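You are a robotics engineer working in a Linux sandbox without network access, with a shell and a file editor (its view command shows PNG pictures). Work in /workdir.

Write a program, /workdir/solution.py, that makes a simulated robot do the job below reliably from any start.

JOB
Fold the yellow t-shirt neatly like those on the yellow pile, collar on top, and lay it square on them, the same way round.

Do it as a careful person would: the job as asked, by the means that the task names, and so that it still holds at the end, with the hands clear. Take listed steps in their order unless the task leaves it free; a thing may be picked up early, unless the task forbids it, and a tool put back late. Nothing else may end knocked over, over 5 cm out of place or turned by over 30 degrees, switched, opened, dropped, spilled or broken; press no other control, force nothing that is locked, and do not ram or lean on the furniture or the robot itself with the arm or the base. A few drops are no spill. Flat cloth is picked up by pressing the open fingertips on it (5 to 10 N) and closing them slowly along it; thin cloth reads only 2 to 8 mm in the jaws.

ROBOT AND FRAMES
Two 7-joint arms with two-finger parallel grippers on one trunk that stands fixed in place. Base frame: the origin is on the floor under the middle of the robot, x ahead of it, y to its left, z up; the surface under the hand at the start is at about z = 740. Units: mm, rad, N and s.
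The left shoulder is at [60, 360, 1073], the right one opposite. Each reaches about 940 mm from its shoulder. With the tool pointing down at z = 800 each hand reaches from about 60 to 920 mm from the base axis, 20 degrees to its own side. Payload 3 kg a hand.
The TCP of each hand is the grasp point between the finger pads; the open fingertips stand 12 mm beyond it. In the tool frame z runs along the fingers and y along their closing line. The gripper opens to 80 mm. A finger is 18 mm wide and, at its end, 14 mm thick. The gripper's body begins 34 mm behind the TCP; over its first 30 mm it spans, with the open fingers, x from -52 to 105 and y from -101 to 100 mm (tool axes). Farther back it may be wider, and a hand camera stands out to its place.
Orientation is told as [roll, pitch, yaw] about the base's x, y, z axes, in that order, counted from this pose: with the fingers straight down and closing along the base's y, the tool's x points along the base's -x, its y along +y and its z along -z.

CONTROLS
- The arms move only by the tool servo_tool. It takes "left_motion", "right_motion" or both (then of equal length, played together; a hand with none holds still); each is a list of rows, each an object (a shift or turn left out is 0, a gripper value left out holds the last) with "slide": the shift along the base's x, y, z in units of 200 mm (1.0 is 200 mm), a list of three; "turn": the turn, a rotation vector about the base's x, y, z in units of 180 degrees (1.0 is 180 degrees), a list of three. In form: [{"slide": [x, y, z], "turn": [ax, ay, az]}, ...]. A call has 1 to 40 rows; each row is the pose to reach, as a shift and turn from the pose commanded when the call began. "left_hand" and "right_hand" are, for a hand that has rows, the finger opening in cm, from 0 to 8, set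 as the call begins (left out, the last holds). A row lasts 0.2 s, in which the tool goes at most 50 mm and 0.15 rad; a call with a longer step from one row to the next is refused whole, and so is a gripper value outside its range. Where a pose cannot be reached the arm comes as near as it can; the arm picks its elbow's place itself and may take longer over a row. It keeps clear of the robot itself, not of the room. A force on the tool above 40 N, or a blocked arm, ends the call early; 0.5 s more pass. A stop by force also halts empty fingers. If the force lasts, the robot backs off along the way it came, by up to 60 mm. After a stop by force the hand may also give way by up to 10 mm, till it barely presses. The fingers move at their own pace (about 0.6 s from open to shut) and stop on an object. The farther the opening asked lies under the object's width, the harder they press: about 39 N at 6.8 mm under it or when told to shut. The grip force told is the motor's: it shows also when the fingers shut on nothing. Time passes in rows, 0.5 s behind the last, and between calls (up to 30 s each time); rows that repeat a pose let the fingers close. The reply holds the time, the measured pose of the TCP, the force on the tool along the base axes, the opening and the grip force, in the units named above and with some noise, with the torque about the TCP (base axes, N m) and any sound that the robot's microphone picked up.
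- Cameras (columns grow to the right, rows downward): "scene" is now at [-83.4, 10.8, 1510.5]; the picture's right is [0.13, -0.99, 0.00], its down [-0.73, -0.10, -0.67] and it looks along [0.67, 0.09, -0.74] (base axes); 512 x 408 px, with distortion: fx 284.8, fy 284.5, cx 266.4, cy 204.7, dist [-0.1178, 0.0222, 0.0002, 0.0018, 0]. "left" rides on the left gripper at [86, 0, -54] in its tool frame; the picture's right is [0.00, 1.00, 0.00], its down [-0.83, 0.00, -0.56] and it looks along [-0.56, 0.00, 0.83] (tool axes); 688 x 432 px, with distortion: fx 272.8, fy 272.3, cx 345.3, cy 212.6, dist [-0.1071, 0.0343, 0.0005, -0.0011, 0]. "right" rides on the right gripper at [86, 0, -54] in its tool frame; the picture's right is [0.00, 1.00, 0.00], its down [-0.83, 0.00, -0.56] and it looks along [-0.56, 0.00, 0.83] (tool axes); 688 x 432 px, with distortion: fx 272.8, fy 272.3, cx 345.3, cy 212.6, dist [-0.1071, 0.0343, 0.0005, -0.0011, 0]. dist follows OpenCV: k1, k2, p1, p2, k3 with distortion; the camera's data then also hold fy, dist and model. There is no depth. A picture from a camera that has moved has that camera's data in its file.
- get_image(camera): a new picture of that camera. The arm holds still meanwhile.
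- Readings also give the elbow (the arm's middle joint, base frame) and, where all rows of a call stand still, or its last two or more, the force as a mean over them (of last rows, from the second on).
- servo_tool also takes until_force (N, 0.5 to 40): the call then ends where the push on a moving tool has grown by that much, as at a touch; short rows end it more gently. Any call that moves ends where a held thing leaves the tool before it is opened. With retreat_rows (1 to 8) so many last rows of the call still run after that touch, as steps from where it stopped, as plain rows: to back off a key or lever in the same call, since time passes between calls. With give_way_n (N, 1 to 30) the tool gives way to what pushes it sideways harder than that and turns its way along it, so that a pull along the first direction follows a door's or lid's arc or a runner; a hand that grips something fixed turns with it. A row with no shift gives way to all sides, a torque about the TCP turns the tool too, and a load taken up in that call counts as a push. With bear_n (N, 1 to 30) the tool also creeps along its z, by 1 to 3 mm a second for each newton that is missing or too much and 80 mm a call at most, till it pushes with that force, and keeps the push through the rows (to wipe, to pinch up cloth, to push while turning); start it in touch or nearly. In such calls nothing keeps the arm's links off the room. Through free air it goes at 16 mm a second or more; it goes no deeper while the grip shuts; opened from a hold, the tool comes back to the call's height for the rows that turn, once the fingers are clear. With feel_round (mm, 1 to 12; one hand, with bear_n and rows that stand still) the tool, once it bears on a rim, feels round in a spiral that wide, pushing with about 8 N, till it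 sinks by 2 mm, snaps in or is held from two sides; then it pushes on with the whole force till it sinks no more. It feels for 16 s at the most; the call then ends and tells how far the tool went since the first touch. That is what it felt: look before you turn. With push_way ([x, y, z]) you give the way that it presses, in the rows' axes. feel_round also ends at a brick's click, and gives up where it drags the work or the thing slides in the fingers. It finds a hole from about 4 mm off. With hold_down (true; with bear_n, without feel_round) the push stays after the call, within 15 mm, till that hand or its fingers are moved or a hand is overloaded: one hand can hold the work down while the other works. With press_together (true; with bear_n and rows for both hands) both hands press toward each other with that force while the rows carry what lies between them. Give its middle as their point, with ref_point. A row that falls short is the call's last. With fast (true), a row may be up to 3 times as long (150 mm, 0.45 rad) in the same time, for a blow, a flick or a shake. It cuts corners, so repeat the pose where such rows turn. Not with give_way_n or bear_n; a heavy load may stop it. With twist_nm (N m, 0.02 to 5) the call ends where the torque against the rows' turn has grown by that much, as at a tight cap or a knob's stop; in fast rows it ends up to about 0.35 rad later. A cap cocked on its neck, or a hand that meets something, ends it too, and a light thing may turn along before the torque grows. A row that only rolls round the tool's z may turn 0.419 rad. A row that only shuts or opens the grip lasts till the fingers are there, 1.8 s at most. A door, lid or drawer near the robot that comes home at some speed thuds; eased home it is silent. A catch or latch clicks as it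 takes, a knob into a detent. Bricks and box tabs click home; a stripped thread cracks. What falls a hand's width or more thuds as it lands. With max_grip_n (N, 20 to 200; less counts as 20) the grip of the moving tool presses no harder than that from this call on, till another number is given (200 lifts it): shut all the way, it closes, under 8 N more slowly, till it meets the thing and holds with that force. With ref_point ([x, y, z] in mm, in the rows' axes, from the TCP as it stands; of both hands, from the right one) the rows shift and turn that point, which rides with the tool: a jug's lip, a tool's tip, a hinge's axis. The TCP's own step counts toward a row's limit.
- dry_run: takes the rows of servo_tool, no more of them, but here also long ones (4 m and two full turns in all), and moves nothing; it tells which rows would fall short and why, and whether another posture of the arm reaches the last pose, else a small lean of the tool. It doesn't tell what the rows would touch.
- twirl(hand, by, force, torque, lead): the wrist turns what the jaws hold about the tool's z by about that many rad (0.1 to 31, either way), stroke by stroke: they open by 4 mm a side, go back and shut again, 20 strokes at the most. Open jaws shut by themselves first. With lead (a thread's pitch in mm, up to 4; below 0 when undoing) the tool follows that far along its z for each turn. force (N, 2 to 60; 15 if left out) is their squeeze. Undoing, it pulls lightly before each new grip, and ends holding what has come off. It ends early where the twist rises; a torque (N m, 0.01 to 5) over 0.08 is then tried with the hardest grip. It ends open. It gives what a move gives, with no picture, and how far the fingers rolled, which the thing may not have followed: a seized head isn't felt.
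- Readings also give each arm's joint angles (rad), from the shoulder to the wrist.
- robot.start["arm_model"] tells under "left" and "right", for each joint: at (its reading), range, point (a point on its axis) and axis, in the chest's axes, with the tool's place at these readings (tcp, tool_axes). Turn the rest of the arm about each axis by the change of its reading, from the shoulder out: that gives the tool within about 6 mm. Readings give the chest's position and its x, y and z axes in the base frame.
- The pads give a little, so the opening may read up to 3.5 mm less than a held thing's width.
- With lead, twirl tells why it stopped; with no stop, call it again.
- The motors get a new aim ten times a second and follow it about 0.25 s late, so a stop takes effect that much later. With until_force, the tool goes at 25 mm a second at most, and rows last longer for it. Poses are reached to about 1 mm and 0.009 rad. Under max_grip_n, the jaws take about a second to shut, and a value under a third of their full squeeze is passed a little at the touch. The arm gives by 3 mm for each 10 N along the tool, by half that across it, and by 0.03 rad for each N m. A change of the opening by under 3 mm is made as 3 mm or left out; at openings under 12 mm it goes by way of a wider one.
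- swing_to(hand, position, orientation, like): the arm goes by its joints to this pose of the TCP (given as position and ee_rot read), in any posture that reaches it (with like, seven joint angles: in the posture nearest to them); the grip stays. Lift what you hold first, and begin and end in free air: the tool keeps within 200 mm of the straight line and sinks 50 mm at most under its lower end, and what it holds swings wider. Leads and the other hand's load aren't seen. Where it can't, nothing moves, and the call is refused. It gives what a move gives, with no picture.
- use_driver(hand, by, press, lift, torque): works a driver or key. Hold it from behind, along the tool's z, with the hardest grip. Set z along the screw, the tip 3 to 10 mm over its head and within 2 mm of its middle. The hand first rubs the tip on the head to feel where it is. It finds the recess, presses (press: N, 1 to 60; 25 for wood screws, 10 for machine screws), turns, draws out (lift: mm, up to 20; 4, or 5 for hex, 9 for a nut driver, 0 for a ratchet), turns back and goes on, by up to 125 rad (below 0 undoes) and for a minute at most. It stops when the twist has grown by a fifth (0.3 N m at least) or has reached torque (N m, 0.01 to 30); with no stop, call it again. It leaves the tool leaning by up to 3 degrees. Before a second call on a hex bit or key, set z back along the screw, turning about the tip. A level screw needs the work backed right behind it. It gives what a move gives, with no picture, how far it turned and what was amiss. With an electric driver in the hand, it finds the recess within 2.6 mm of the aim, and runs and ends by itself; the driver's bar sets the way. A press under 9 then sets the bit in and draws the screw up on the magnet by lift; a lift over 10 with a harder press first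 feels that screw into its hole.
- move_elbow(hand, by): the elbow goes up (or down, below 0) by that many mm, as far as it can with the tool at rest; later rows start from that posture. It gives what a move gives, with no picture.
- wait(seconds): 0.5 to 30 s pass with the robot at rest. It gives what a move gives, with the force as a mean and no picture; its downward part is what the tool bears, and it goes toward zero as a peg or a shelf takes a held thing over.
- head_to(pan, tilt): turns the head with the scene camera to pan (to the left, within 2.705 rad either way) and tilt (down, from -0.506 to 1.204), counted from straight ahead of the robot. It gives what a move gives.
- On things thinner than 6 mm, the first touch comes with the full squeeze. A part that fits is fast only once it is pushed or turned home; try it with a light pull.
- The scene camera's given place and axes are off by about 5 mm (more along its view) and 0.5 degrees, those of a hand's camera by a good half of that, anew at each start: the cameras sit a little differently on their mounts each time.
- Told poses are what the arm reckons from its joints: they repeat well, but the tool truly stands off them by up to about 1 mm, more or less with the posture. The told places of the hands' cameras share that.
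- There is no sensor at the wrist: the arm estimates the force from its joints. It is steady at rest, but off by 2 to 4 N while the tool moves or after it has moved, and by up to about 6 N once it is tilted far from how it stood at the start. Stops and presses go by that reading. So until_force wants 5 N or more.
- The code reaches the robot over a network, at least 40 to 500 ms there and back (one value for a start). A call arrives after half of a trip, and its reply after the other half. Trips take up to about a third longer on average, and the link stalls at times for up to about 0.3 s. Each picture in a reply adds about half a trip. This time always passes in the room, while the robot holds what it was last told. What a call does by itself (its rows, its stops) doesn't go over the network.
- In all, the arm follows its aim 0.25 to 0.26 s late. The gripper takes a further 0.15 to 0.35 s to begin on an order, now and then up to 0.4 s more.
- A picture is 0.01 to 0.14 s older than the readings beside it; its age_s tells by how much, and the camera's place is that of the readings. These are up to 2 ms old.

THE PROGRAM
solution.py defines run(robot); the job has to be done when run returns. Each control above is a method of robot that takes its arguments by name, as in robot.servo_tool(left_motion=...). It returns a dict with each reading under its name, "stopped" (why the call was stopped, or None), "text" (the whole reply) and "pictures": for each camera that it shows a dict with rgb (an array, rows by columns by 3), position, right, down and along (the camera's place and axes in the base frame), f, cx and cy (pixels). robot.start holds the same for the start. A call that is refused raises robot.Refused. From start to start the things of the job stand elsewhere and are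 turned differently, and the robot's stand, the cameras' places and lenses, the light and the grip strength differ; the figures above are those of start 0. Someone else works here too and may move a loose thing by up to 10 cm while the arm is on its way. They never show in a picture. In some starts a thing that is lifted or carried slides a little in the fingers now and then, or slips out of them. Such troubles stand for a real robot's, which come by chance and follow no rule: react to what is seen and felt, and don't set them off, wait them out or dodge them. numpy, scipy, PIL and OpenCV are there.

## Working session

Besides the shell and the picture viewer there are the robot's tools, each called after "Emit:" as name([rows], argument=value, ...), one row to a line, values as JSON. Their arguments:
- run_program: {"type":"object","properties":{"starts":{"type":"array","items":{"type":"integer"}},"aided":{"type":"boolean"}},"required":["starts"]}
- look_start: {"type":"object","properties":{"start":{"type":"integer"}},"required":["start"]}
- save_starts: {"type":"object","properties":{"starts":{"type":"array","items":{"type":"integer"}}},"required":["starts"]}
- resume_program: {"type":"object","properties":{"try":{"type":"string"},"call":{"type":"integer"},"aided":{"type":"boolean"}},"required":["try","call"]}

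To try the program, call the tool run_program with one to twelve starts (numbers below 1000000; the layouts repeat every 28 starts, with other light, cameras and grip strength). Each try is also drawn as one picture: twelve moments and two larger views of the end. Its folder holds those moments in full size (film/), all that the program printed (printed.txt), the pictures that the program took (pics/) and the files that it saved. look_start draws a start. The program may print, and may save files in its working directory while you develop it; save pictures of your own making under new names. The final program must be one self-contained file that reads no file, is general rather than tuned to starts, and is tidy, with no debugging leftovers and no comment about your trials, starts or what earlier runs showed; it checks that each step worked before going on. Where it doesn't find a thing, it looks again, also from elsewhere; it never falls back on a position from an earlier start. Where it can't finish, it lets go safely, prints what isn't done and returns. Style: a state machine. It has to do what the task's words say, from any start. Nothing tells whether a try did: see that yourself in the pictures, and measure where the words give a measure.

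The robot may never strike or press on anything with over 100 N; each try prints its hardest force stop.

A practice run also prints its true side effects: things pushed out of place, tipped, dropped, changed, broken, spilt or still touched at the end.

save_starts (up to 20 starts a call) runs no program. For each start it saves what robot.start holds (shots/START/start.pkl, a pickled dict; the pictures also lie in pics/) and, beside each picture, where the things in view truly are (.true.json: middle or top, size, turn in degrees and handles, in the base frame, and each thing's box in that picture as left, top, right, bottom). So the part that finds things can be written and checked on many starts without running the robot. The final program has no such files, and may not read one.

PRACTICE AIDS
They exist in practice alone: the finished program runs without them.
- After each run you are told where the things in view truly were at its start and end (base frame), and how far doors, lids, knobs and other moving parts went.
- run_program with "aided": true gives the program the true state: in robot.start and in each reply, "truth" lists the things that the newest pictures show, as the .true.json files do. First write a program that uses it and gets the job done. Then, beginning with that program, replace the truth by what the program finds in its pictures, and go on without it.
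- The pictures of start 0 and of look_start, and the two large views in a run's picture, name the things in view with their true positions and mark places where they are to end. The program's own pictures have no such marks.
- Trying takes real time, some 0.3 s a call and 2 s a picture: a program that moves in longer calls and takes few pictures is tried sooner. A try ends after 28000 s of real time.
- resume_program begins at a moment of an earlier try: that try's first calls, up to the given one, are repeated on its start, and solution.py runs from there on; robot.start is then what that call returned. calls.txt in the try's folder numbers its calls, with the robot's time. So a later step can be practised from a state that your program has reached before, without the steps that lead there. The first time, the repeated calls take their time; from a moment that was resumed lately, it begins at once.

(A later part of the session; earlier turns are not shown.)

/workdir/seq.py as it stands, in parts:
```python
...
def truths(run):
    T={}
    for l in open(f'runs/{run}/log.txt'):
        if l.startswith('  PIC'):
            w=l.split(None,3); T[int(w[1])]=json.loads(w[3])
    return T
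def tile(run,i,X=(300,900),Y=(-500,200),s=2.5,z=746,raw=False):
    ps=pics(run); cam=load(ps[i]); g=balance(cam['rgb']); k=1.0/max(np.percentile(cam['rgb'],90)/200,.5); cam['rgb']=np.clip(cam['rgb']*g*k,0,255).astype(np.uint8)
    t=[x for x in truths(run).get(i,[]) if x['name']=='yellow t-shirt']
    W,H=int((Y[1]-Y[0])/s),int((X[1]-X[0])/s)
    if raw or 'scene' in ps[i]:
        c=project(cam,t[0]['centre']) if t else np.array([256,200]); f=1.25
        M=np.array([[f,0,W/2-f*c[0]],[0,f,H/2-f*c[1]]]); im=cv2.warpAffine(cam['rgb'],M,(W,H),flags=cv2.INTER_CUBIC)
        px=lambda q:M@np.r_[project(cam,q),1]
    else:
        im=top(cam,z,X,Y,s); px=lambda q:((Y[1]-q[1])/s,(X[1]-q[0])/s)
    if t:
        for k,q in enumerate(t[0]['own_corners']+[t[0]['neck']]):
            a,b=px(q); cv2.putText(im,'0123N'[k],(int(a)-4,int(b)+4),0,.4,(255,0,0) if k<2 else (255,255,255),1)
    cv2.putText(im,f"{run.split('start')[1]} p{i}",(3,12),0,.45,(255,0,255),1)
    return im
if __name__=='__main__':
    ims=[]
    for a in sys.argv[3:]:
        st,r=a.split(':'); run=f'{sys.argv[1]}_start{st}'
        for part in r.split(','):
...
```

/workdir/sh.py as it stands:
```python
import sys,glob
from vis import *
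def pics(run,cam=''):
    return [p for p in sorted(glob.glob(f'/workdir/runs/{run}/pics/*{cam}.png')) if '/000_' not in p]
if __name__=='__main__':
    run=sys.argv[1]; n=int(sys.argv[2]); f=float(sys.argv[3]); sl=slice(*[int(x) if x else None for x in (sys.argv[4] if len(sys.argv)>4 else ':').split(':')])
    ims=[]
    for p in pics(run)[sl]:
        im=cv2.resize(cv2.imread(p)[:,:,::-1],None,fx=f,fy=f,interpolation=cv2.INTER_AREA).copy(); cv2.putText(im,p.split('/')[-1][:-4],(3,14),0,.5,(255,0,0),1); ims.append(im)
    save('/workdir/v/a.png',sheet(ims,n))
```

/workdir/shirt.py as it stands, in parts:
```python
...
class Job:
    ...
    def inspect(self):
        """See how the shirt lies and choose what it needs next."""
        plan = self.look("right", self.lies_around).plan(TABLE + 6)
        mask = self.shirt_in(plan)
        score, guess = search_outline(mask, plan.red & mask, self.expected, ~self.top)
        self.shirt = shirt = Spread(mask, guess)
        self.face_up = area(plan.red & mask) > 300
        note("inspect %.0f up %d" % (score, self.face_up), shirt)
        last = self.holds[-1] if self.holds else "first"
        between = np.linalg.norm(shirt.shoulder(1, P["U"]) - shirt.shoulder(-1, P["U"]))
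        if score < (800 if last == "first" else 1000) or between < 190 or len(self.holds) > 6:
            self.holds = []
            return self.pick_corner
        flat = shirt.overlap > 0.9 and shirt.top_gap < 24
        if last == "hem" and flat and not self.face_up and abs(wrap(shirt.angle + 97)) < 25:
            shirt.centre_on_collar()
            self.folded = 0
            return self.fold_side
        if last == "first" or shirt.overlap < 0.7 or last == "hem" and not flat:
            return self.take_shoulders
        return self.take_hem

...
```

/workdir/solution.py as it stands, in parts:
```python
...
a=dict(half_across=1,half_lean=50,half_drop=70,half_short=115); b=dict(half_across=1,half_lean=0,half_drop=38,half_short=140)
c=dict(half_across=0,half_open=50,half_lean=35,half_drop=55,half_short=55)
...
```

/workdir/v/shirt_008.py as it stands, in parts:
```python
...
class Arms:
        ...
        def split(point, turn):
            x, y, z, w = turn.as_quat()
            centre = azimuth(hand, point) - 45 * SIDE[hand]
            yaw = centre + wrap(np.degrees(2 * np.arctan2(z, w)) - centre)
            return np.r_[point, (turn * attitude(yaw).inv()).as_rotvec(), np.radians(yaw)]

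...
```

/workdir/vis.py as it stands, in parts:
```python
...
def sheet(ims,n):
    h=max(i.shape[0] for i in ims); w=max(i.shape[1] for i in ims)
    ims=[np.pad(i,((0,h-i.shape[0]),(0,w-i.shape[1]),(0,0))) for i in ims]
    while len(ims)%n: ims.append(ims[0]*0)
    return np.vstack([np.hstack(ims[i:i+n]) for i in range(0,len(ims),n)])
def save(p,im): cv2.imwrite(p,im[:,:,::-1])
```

```bash
cd /workdir && cat > folds.py <<'E'
import sys,re
from seq import *
def marks(run):
    pic=-1;out=[]
    for l in open(f'runs/{run}/log.txt'):
        if l.startswith('  PIC'): pic=int(l.split()[1])
        if l.startswith('# STATE'): out.append((l.split()[2],pic+1))
    return out
def row(run,idx,s=1.6,z=750,size=(200,250)):
    T=truths(run); c=[x for x in T[idx[0]] if x['name']=='yellow t-shirt'][0]['centre']
    X=(c[0]-size[0],c[0]+size[0]);Y=(c[1]-size[1]+20,c[1]+size[1]+20); ims=[]
    for i in idx:
        im=tile(run,i,X,Y,s,z); t=[x for x in T[i] if x['name']=='yellow t-shirt']
        if t: cv2.putText(im,'z%.0f'%t[0]['top_z'],(3,28),0,.45,(255,255,255),1)
        ims.append(im)
    return ims
if __name__=='__main__':
    ims=[]
    for st in sys.argv[3:]:
        run=f'{sys.argv[1]}_start{st}'; p=[i for n,i in marks(run) if n=='fold_side'][0]
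        ims+=row(run,[min(p+int(k),len(pics(run))-1) for k in sys.argv[2].split(',')])
    save('v/a.png',sheet(ims,len(sys.argv[2].split(','))))
E
python folds.py 014 -1,0,1,2,3,4 2 13 4 12 18 22
```

```text
(no output)
```

View /workdir/v/a.png

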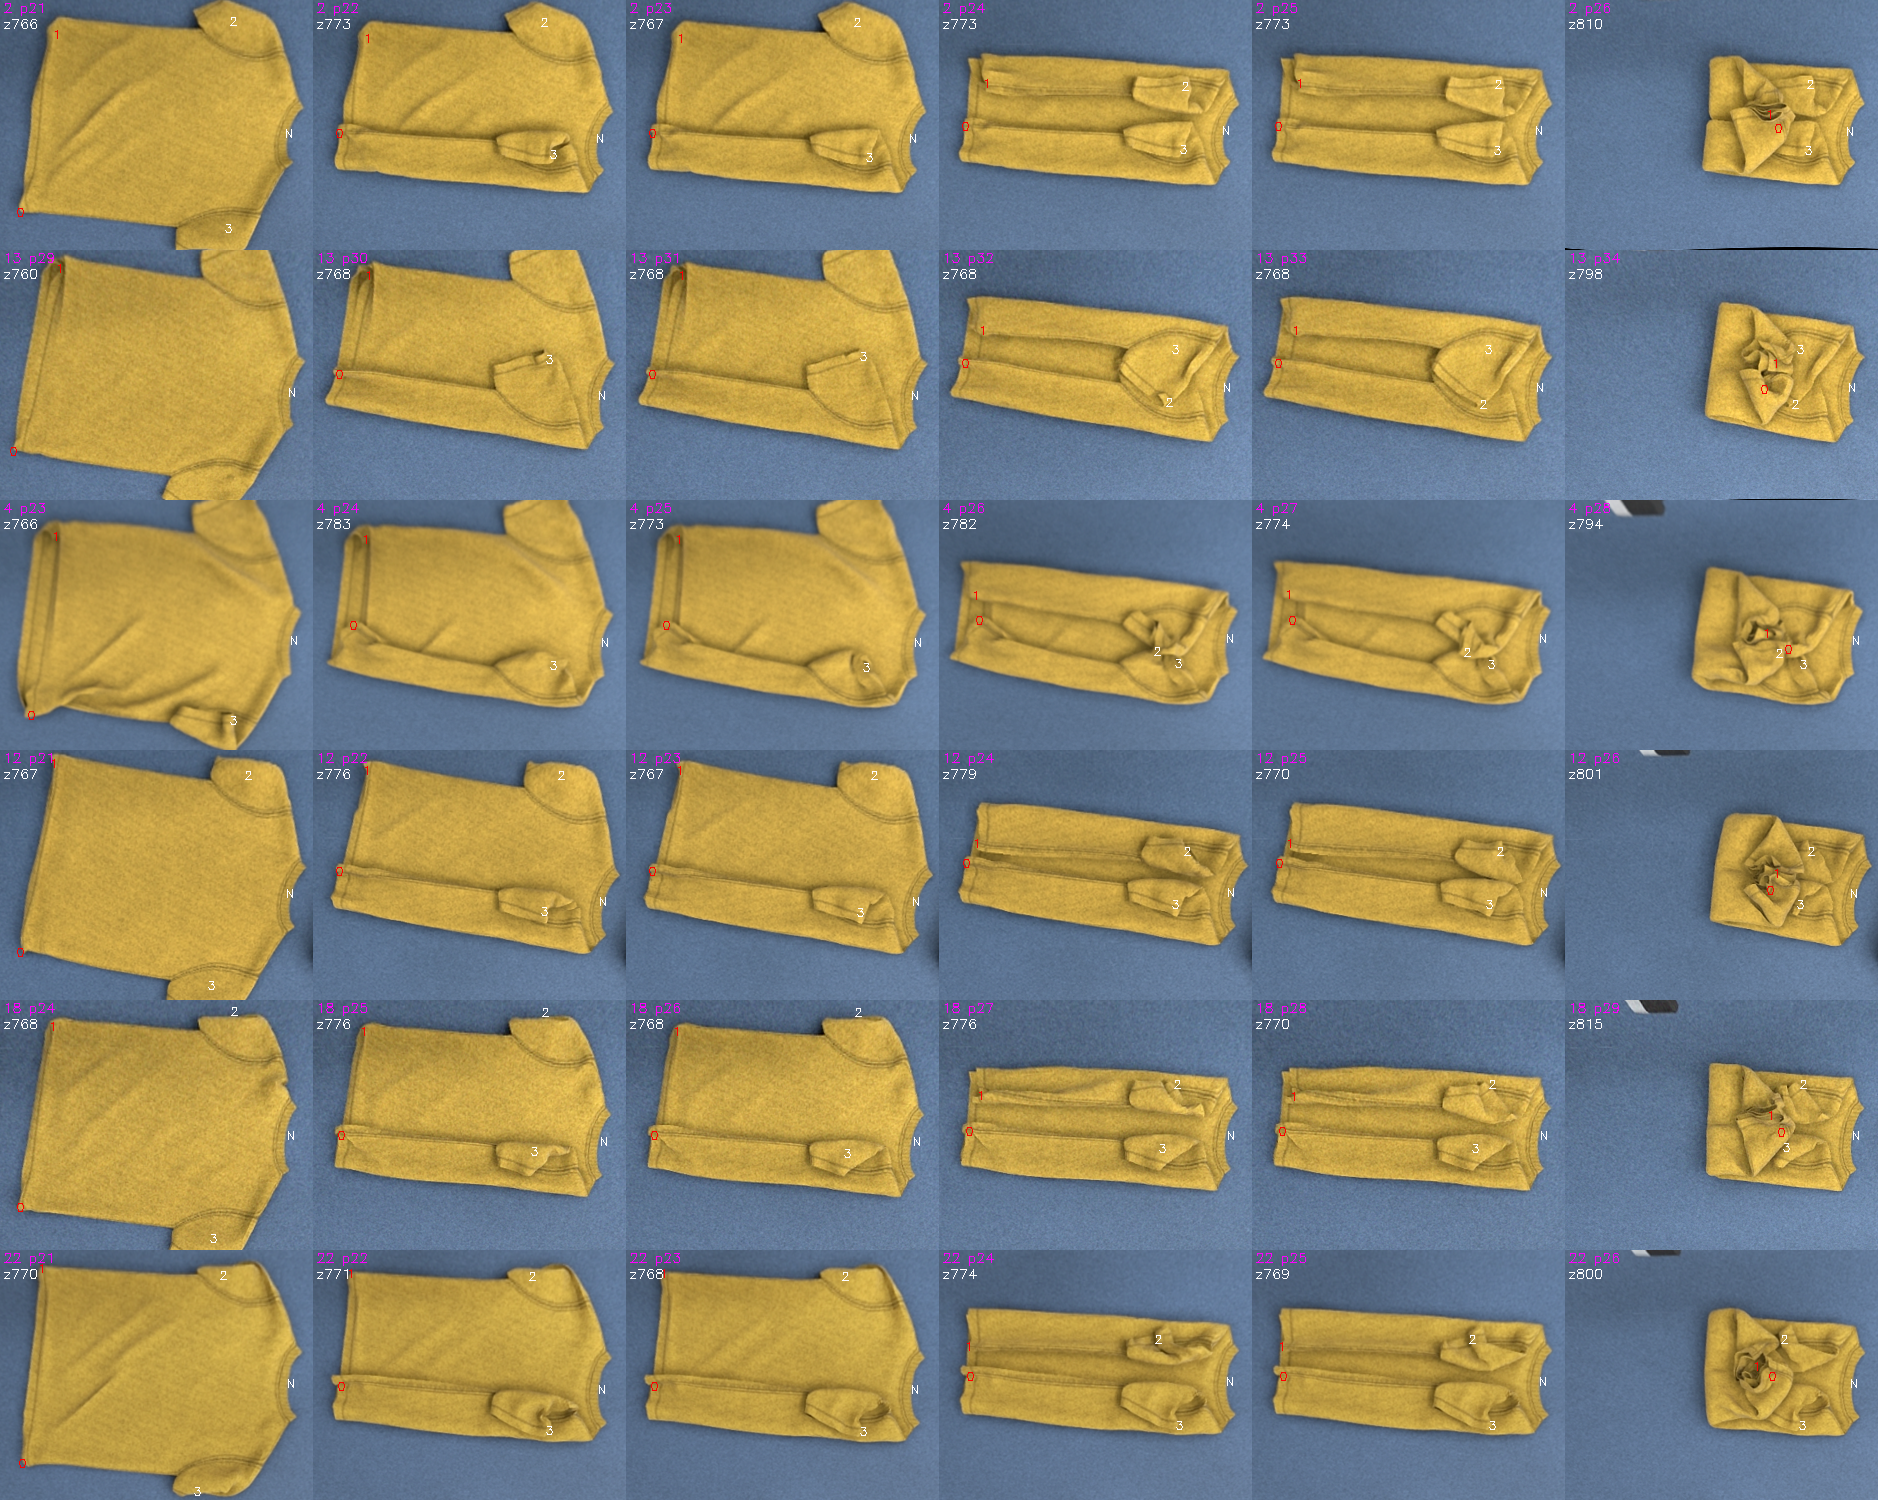

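```bash
cd /workdir && wc -l shirt.py && sed -n 1,420p shirt.py
```

```text
1103 shirt.py
"""Fold the yellow t-shirt from the basket and lay it on the yellow pile."""
from collections import namedtuple

import cv2
import numpy as np
from scipy import ndimage
from scipy.optimize import least_squares
from scipy.spatial.transform import Rotation

HANDS = ("left", "right")
OTHER = {"left": "right", "right": "left"}
SIDE = {"left": 1, "right": -1}
DOWN = np.diag([-1.0, 1.0, -1.0])
WRIST = 154
BODY = np.array([[x, y, -34] for x in (-45, 35) for y in (-100, -50, 0, 50, 100)]
                + [[105, y, -34] for y in (-25, 25)]) @ DOWN

TABLE = 740.0
RIM = TABLE + 60
PILE_TOP = TABLE + 41

# Half of the flat shirt: u across it, v from the hem to the collar.
HALF = np.array([[0, 0], [155, 0], [152, 245], [192, 228], [240, 318], [138, 378], [52, 410], [0, 400]], float)
OUTLINE = np.vstack([HALF, HALF[::-1] * [-1, 1]])
HEM, CUFF, PRINT = HALF[1], HALF[4], np.array([0.0, 245.0])
LENGTH = HALF[:, 1].max()

CELL = 2.0
ORIGIN = np.array([100.0, -1000.0])
GRID = ORIGIN + CELL * np.stack(np.meshgrid(np.arange(520), np.arange(800), indexing="ij"), -1)

P = dict(U=150, tow=10, opening=38, fold_open=34, fold_cuff=92, fold_hem=77, bend=10, drop=26, lean=0, exit=0, pat=1,
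         slant=10, duck_yaw=0, duck_lean=55, far_lean=8,
         half_open=56, half_across=1, half_short=140, half_lean=0, half_drop=38,
         carry_open=56, carry_depth=14, carry_tilt=10, carry_lean=30, stop=None, limit=380)


def note(*words):
    pass


class Setback(Exception):
    """A step did not work."""


# ---------------------------------------------------------------- geometry

def unit(v):
    v = np.asarray(v, float)
    return v / np.linalg.norm(v)


def perp(v):
    return np.array([-v[1], v[0]])


def heading(v):
    return np.degrees(np.arctan2(v[1], v[0]))


def toward(degrees):
    return np.array([np.cos(np.radians(degrees)), np.sin(np.radians(degrees))])


def wrap(degrees, period=360):
    return (degrees + period / 2) % period - period / 2


def at(xy, z):
    return np.array([xy[0], xy[1], z], float)


def attitude(yaw, pitch=0.0):
    return Rotation.from_euler("xyz", [0, pitch, yaw], degrees=True)


def tilt(way, degrees):
    """The turn that makes the fingers point toward this heading by so many degrees."""
    return Rotation.from_rotvec(np.multiply.outer(np.radians(degrees), at(-perp(toward(way)), 0)))


def shoulder(hand):
    return np.array([60.0, 360.0 * SIDE[hand], 1073.0])


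def azimuth(hand, point):
    return heading(np.asarray(point[:2]) - shoulder(hand)[:2])


def wrist(hand, point, turn):
    """Where the wrist stands for this pose of the tool, seen from the shoulder."""
    along = turn.apply(DOWN[:, 2])
    arm = np.asarray(point) - 207 * along - shoulder(hand)
    return arm - 88 * unit(arm - along * (arm @ along))


def extension(hand, point, turn):
    return np.linalg.norm(wrist(hand, point, turn))


def easy_yaw(hand, point):
    """The yaw in the middle of the wrist's range."""
    return azimuth(hand, point) - 45 * SIDE[hand]


def usable(hand, point, yaw):
    """The same direction, counted from the middle of the wrist's range."""
    return easy_yaw(hand, point) + wrap(yaw - easy_yaw(hand, point))


def reaching(hand, point, yaw, least=0):
    """Pose with about this yaw, leaning away from the shoulder as far as the reach asks for."""
    yaw = easy_yaw(hand, point) + np.clip(yaw - easy_yaw(hand, point), -WRIST, WRIST)
    turns = tilt(azimuth(hand, point), np.arange(0, 72, 2)) * attitude(yaw)
    clear = point[2] + (turns.as_matrix()[:, 2] @ BODY.T).min(1) > TABLE + 9
    clear[0] = True
    costs = [10 * max(extension(hand, point, turns[i]) - 695, 0) + abs(2 * i - least) for i in np.flatnonzero(clear)]
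    return np.asarray(point, float), turns[np.flatnonzero(clear)[np.argmin(costs)]]


def leaning(hand, point, yaw, way, most):
    """Pose with the fingers pointing toward `way` by up to `most` degrees, as far as reach and table allow."""
    point, upright = reaching(hand, point, yaw)
    for degrees in np.arange(most, 0, -3):
        turn = tilt(way, degrees) * upright
        if 360 < extension(hand, point, turn) < 700 and point[2] + turn.apply(BODY)[:, 2].min() > TABLE + 14:
            return point, turn
    return point, upright


# ---------------------------------------------------------------- pictures

def project(picture, points):
    rel = np.asarray(points, float) - picture["position"]
    depth = rel @ np.asarray(picture["along"])
    x = rel @ np.asarray(picture["right"]) / np.maximum(depth, 1e-3)
    y = rel @ np.asarray(picture["down"]) / np.maximum(depth, 1e-3)
    k1, k2, p1, p2, k3 = picture["dist"]
    r2 = x * x + y * y
    gain = 1 + r2 * (k1 + r2 * (k2 + r2 * k3))
    u = picture["f"] * (x * gain + 2 * p1 * x * y + p2 * (r2 + 2 * x * x)) + picture["cx"]
    v = picture["fy"] * (y * gain + p1 * (r2 + 2 * y * y) + 2 * p2 * x * y) + picture["cy"]
    hidden = (depth < 1) | (r2 > 4)
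    return np.where(hidden, -1e3, u).astype(np.float32), np.where(hidden, -1e3, v).astype(np.float32)


def white_balance(rgb):
    image = cv2.GaussianBlur(rgb, (0, 0), 1).astype(np.float32)
    light = image.max(2)
    grey = (image.min(2) > 0.8 * light) & (light > np.percentile(light, 60)) & (light < 245)
    if grey.sum() < 200:
        return np.ones(3, np.float32)
    return 1 / np.median(image[grey] / image[grey][:, 1:2], 0)


def colours(image):
    """Masks of the shirts' yellow, the red and green of their print, and the table's blue."""
    hue, sat, light = cv2.split(cv2.cvtColor(image, cv2.COLOR_RGB2HSV))
    lit = light > 0.05
    yellow = (hue > 35) & (hue < 64) & (sat > 0.45) & lit
    red = (np.abs(wrap(hue)) < 12) & (sat > 0.5) & lit
    green = (hue >= 64) & (hue < 160) & (sat > 0.35) & lit
    blue = (hue > 185) & (hue < 255) & (sat > 0.12)
    return yellow, red, green, blue


def disc(radius):
    size = 2 * int(round(radius / CELL)) + 1
    return cv2.getStructuringElement(cv2.MORPH_ELLIPSE, (size, size))


def morph(mask, operation, radius):
    return cv2.morphologyEx(mask.astype(np.uint8), operation, disc(radius)) > 0


def area(mask):
    return mask.sum() * CELL ** 2


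def blobs(mask, least):
    labels, count = ndimage.label(mask)
    sizes = np.bincount(labels.ravel())[1:] * CELL ** 2
    return [labels == i + 1 for i in np.argsort(-sizes) if sizes[i] >= least]


def filled(polygon):
    cells = np.round((np.asarray(polygon) - ORIGIN) / CELL * 8).astype(np.int32)[:, ::-1]
    return cv2.fillPoly(np.zeros(GRID.shape[:2], np.uint8), [cells], 1, shift=3) > 0


def convex(mask):
    return filled(cv2.convexHull(GRID[mask].astype(np.float32))[:, 0])


def distance_map(mask):
    """Signed distance to the mask's border, below zero inside."""
    def depth(m):
        return cv2.distanceTransform(m.astype(np.uint8), cv2.DIST_L2, 5)
    return CELL * np.where(mask, 0.5 - depth(mask), depth(~mask) - 0.5)


def value_at(field, points):
    cells = (np.asarray(points)[..., :2] - ORIGIN) / CELL
    return ndimage.map_coordinates(field, np.moveaxis(cells, -1, 0), order=1, mode="nearest")


class Shot:
    """One picture with its colours set right."""

    def __init__(self, picture, gain, on_hand):
        self.picture = picture
        self.image = cv2.GaussianBlur(picture["rgb"].astype(np.float32), (0, 0), 0.8) * gain / 255
        self.clear_rows = picture["cy"] + 0.36 * picture["fy"] if on_hand else self.image.shape[0]

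    def shows_cloth(self, points, except_for=None):
        """Which of these points lie on cloth in the picture; the hull of `except_for` does not count."""
        yellow, red, green, _ = colours(self.image)
        cloth = (yellow | red | green).astype(np.uint8)
        if except_for is not None:
            pixels = np.column_stack(project(self.picture, except_for)).astype(np.int32)
            cv2.fillConvexPoly(cloth, cv2.convexHull(pixels), 0)
        return ndimage.map_coordinates(cloth, project(self.picture, points)[::-1], order=0) > 0

    def plan(self, z):
        return Plan(self, z)


class Plan:
    """A picture redrawn from above, for things at one height."""

    def __init__(self, shot, z):
        u, v = project(shot.picture, np.dstack([GRID, np.full(GRID.shape[:2], z)]))
        self.seen = (u > 1) & (v > 1) & (u < shot.image.shape[1] - 2) & (v < shot.clear_rows - 2)
        self.image = cv2.remap(shot.image, u, v, cv2.INTER_LINEAR)
        yellow, red, green, blue = (m & self.seen for m in colours(self.image))
        near_yellow = morph(morph(yellow, cv2.MORPH_OPEN, 3), cv2.MORPH_DILATE, 30)
        self.red = morph(red & near_yellow, cv2.MORPH_OPEN, 4)
        cloth = morph(yellow | self.red | (green & near_yellow), cv2.MORPH_CLOSE, 2)
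        self.cloth = morph(ndimage.binary_fill_holes(cloth), cv2.MORPH_OPEN, 3)
        self.table = morph(blue & ~self.cloth, cv2.MORPH_OPEN, 4)


class Frame:
    """Axes on the table: u across a garment, v from its hem or fold toward its collar."""

    def __init__(self, origin, angle):
        self.origin, self.angle = np.asarray(origin, float), angle
        self.v = toward(angle)
        self.u = -perp(self.v)

    def world(self, local):
        return self.origin + np.asarray(local, float) @ np.array([self.u, self.v])

    def local(self, world):
        return (np.asarray(world)[..., :2] - self.origin) @ np.array([self.u, self.v]).T


class Block(Frame):
    """The rectangle of a folded garment; its origin is the middle of the end away from the collar."""

    def __init__(self, mask, angle):
        points = GRID[mask]
        super().__init__(points.mean(0), angle)
        for _ in range(4):
            u, v = self.local(points).T
            levels = np.linspace(*np.percentile(v, [15, 85]), 15)
            sides = np.array([[u[row].min(), u[row].max()] for row in np.abs(v - levels[:, None]) < 3])
            slope, middle = np.polyfit(levels, sides.mean(1), 1)
            super().__init__(self.world([middle, 0]), self.angle - np.degrees(np.arctan(slope)))
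        u, v = self.local(points).T
        self.width = np.median(sides[:, 1] - sides[:, 0]) + CELL
        levels = np.linspace(-0.42, 0.42, 15) * self.width
        ends = np.array([[v[row].min(), v[row].max()] for row in np.abs(u - levels[:, None]) < 3 if row.any()])
        first, last = np.median(ends[:, 0]), np.percentile(ends[:, 1], 80)
        self.length = last - first + CELL
        self.origin = self.world([0, first - CELL / 2])
        self.middle = self.world([0, self.length / 2])
        u, v = self.local(points).T
        beyond = np.maximum(np.abs(u) - self.width / 2, np.abs(v - self.length / 2) - self.length / 2)
        self.sticks_out = np.sort(beyond)[-10]
        self.fill = area(mask) / (self.width * self.length)
        self.mask = mask

    def box(self, margin):
        """Corners of the pile that stands on this rectangle."""
        return np.array([at(self.world([u * (self.width / 2 + margin), self.length / 2 + v * (self.length / 2 + margin)]), z)
                         for u in (-1, 1) for v in (-1, 1) for z in (TABLE, PILE_TOP)])

    def __repr__(self):
        return "Block(%.0f,%.0f a%.1f %.0fx%.0f out%.0f fill%.2f)" % (
            *self.middle, self.angle, self.width, self.length, self.sticks_out, self.fill)


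def border(polygon, spacing=10):
    parts = [np.linspace(a, b, int(np.linalg.norm(b - a) / spacing) + 1, endpoint=False)
             for a, b in zip(polygon[:-1], polygon[1:])]
    return np.vstack(parts)


def search_outline(mask, red, expected, unknown):
    """Score and frame of the shirt's outline where it suits the mask best; the shoulder line counts most."""
    cell, size, middle = 4 * CELL, 44, 220
    steps = cell * np.arange(-size, size + 1)
    u, v = np.meshgrid(steps, steps + middle, indexing="ij")
    outline = OUTLINE.astype(np.float32)
    depth = np.reshape([cv2.pointPolygonTest(outline, p, True) for p in zip(u.ravel(), v.ravel())], u.shape)
    top, sleeve = v > CUFF[1], (depth > 0) & (np.abs(u) > HEM[0])
    edge = depth / 18 * np.exp(-0.5 * (depth / 18) ** 2) * np.where(top, 3, 1)
    face = np.clip(depth / 20, -1, 1) * np.where(top, 1, 0.4) * np.where(sleeve, 0.5, 1)
    pattern = (edge + face).astype(np.float32)
    cover = np.maximum(mask, 0.5 * (unknown & morph(mask, cv2.MORPH_DILATE, 30)))
    coarse = np.pad(cv2.resize(cover.astype(np.float32), None, fx=0.25, fy=0.25, interpolation=cv2.INTER_AREA), size)
    centres = GRID[::4, ::4] + 1.5 * CELL
    found = []
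    for angle in range(-180, 180, 5):
        turned = cv2.warpAffine(pattern, cv2.getRotationMatrix2D((size, size), angle - 90, 1), pattern.shape)
        score = cv2.matchTemplate(coarse, turned, cv2.TM_CCORR)
        if area(red) > 300:
            off = centres + (PRINT[1] - middle) * toward(angle) - GRID[red].mean(0)
            score += 200 * (np.exp(-(off ** 2).sum(-1) / 2500) - 1)
        score += 120 * any(abs(wrap(angle - likely)) < 35 for likely in expected)
        best = np.unravel_index(score.argmax(), score.shape)
        found.append((score[best], Frame(centres[best] - middle * toward(angle), angle)))
    return max(found, key=lambda fit: fit[0])


class Spread(Frame):
    """The shirt's outline fitted closely to a mask."""

    def __init__(self, mask, guess):
        field = distance_map(mask)
        rim = border(OUTLINE)
        weight = np.where(np.abs(rim[:, 0]) > HEM[0] + 2, 0.3, 1.0)

        def misfit(shift):
            return weight * value_at(field, Frame(guess.origin + shift[:2], guess.angle + shift[2]).world(rim))

        shift = least_squares(lambda s: misfit(s - 100), [100, 100, 100], loss="cauchy", f_scale=6,
                              diff_step=5e-3, max_nfev=30).x - 100
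        super().__init__(guess.origin + shift[:2], guess.angle + shift[2])
        model = filled(self.world(OUTLINE))
        counts = (np.abs(self.local(GRID)[..., 0]) < HEM[0]) | mask
        self.overlap = (model & mask & counts).sum() / ((model | mask) & counts).sum()
        self.top_gap = value_at(field, self.world(rim[rim[:, 1] > 370])).max()
        self.see(mask)

    def see(self, mask):
        self.mask = mask
        self.points = self.local(GRID[mask])
        self.inner = self.local(GRID[distance_map(mask) < -11])

    def centre_on_collar(self):
        """Lay the v axis from the middle of the hem through the middle of the collar."""
        u, v = self.points.T
        tips = [self.corner([0.35 * side, 1], self.points[(side * u > 15) & (side * u < 85)]) for side in (-1, 1)]
        collar = self.world(np.mean(tips, 0))
        hem = self.world([(self.edge(1, 70) - self.edge(-1, 70)) / 2, 0])
        note("collar tips", np.round(tips).tolist())
        super().__init__(hem, heading(collar - hem))
        self.see(self.mask)

    def edge(self, side, level):
        """How far the cloth reaches to one side at this level."""
        u, v = self.points.T
        return np.max(side * u[np.abs(v - level) < 4], initial=0)

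    def corner(self, direction, points=None):
        points = self.inner if points is None else points
        reach = points @ unit(direction)
        return points[reach > reach.max() - 2].mean(0)

    def hem(self, side):
        return self.corner([side, -1])

    def shoulder(self, side, width):
        return self.corner([0.6 * side, 0.8], self.inner[np.abs(self.inner[:, 0]) < width])

    def __repr__(self):
        return "Spread(%.0f,%.0f a%.1f ov%.2f top%.0f hem %s %s cuff %s %s area %.0f)" % (
            *self.origin, self.angle, self.overlap, self.top_gap, self.hem(-1).round(), self.hem(1).round(),
            self.corner([-.85, .5]).round(), self.corner([.85, .5]).round(), area(self.mask) / 1000)


def squareness(mask):
    """For each cell, how unlike a long-sided square corner the mask is around it."""
    shares = [cv2.filter2D(mask.astype(np.float32), -1, disc(r) / disc(r).sum(), borderType=cv2.BORDER_CONSTANT)
              for r in (45, 130)]
    return np.abs(shares[0] - 0.45) + 2 * np.abs(shares[1] - 0.31)


# ---------------------------------------------------------------- the arms

def split_yaw(hand, point, turn):
    """The turn about the vertical in degrees, and the lean that remains."""
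    z, w = turn.as_quat()[2:]
    yaw = usable(hand, point, np.degrees(2 * np.arctan2(z, w)))
    return yaw, (turn * attitude(yaw).inv()).as_rotvec()


class Arms:
    """Moves in the base frame, and what the hands hold."""

    def __init__(self, robot):
        self.robot, self.now = robot, robot.start
        self.holding = set()
        self.left_play = 0.45

    def position(self, hand):
        return np.array(self.now[hand + "_position"], float)

    def turn(self, hand):
        return Rotation.from_euler("xyz", self.now[hand + "_ee_rot"])

    def yaw(self, hand):
        return split_yaw(hand, self.position(hand), self.turn(hand))[0]

    def has_cloth(self, hand):
        return 0.8 < self.now[hand + "_finger_gap"] < 30

    def call(self, tool, **arguments):
```

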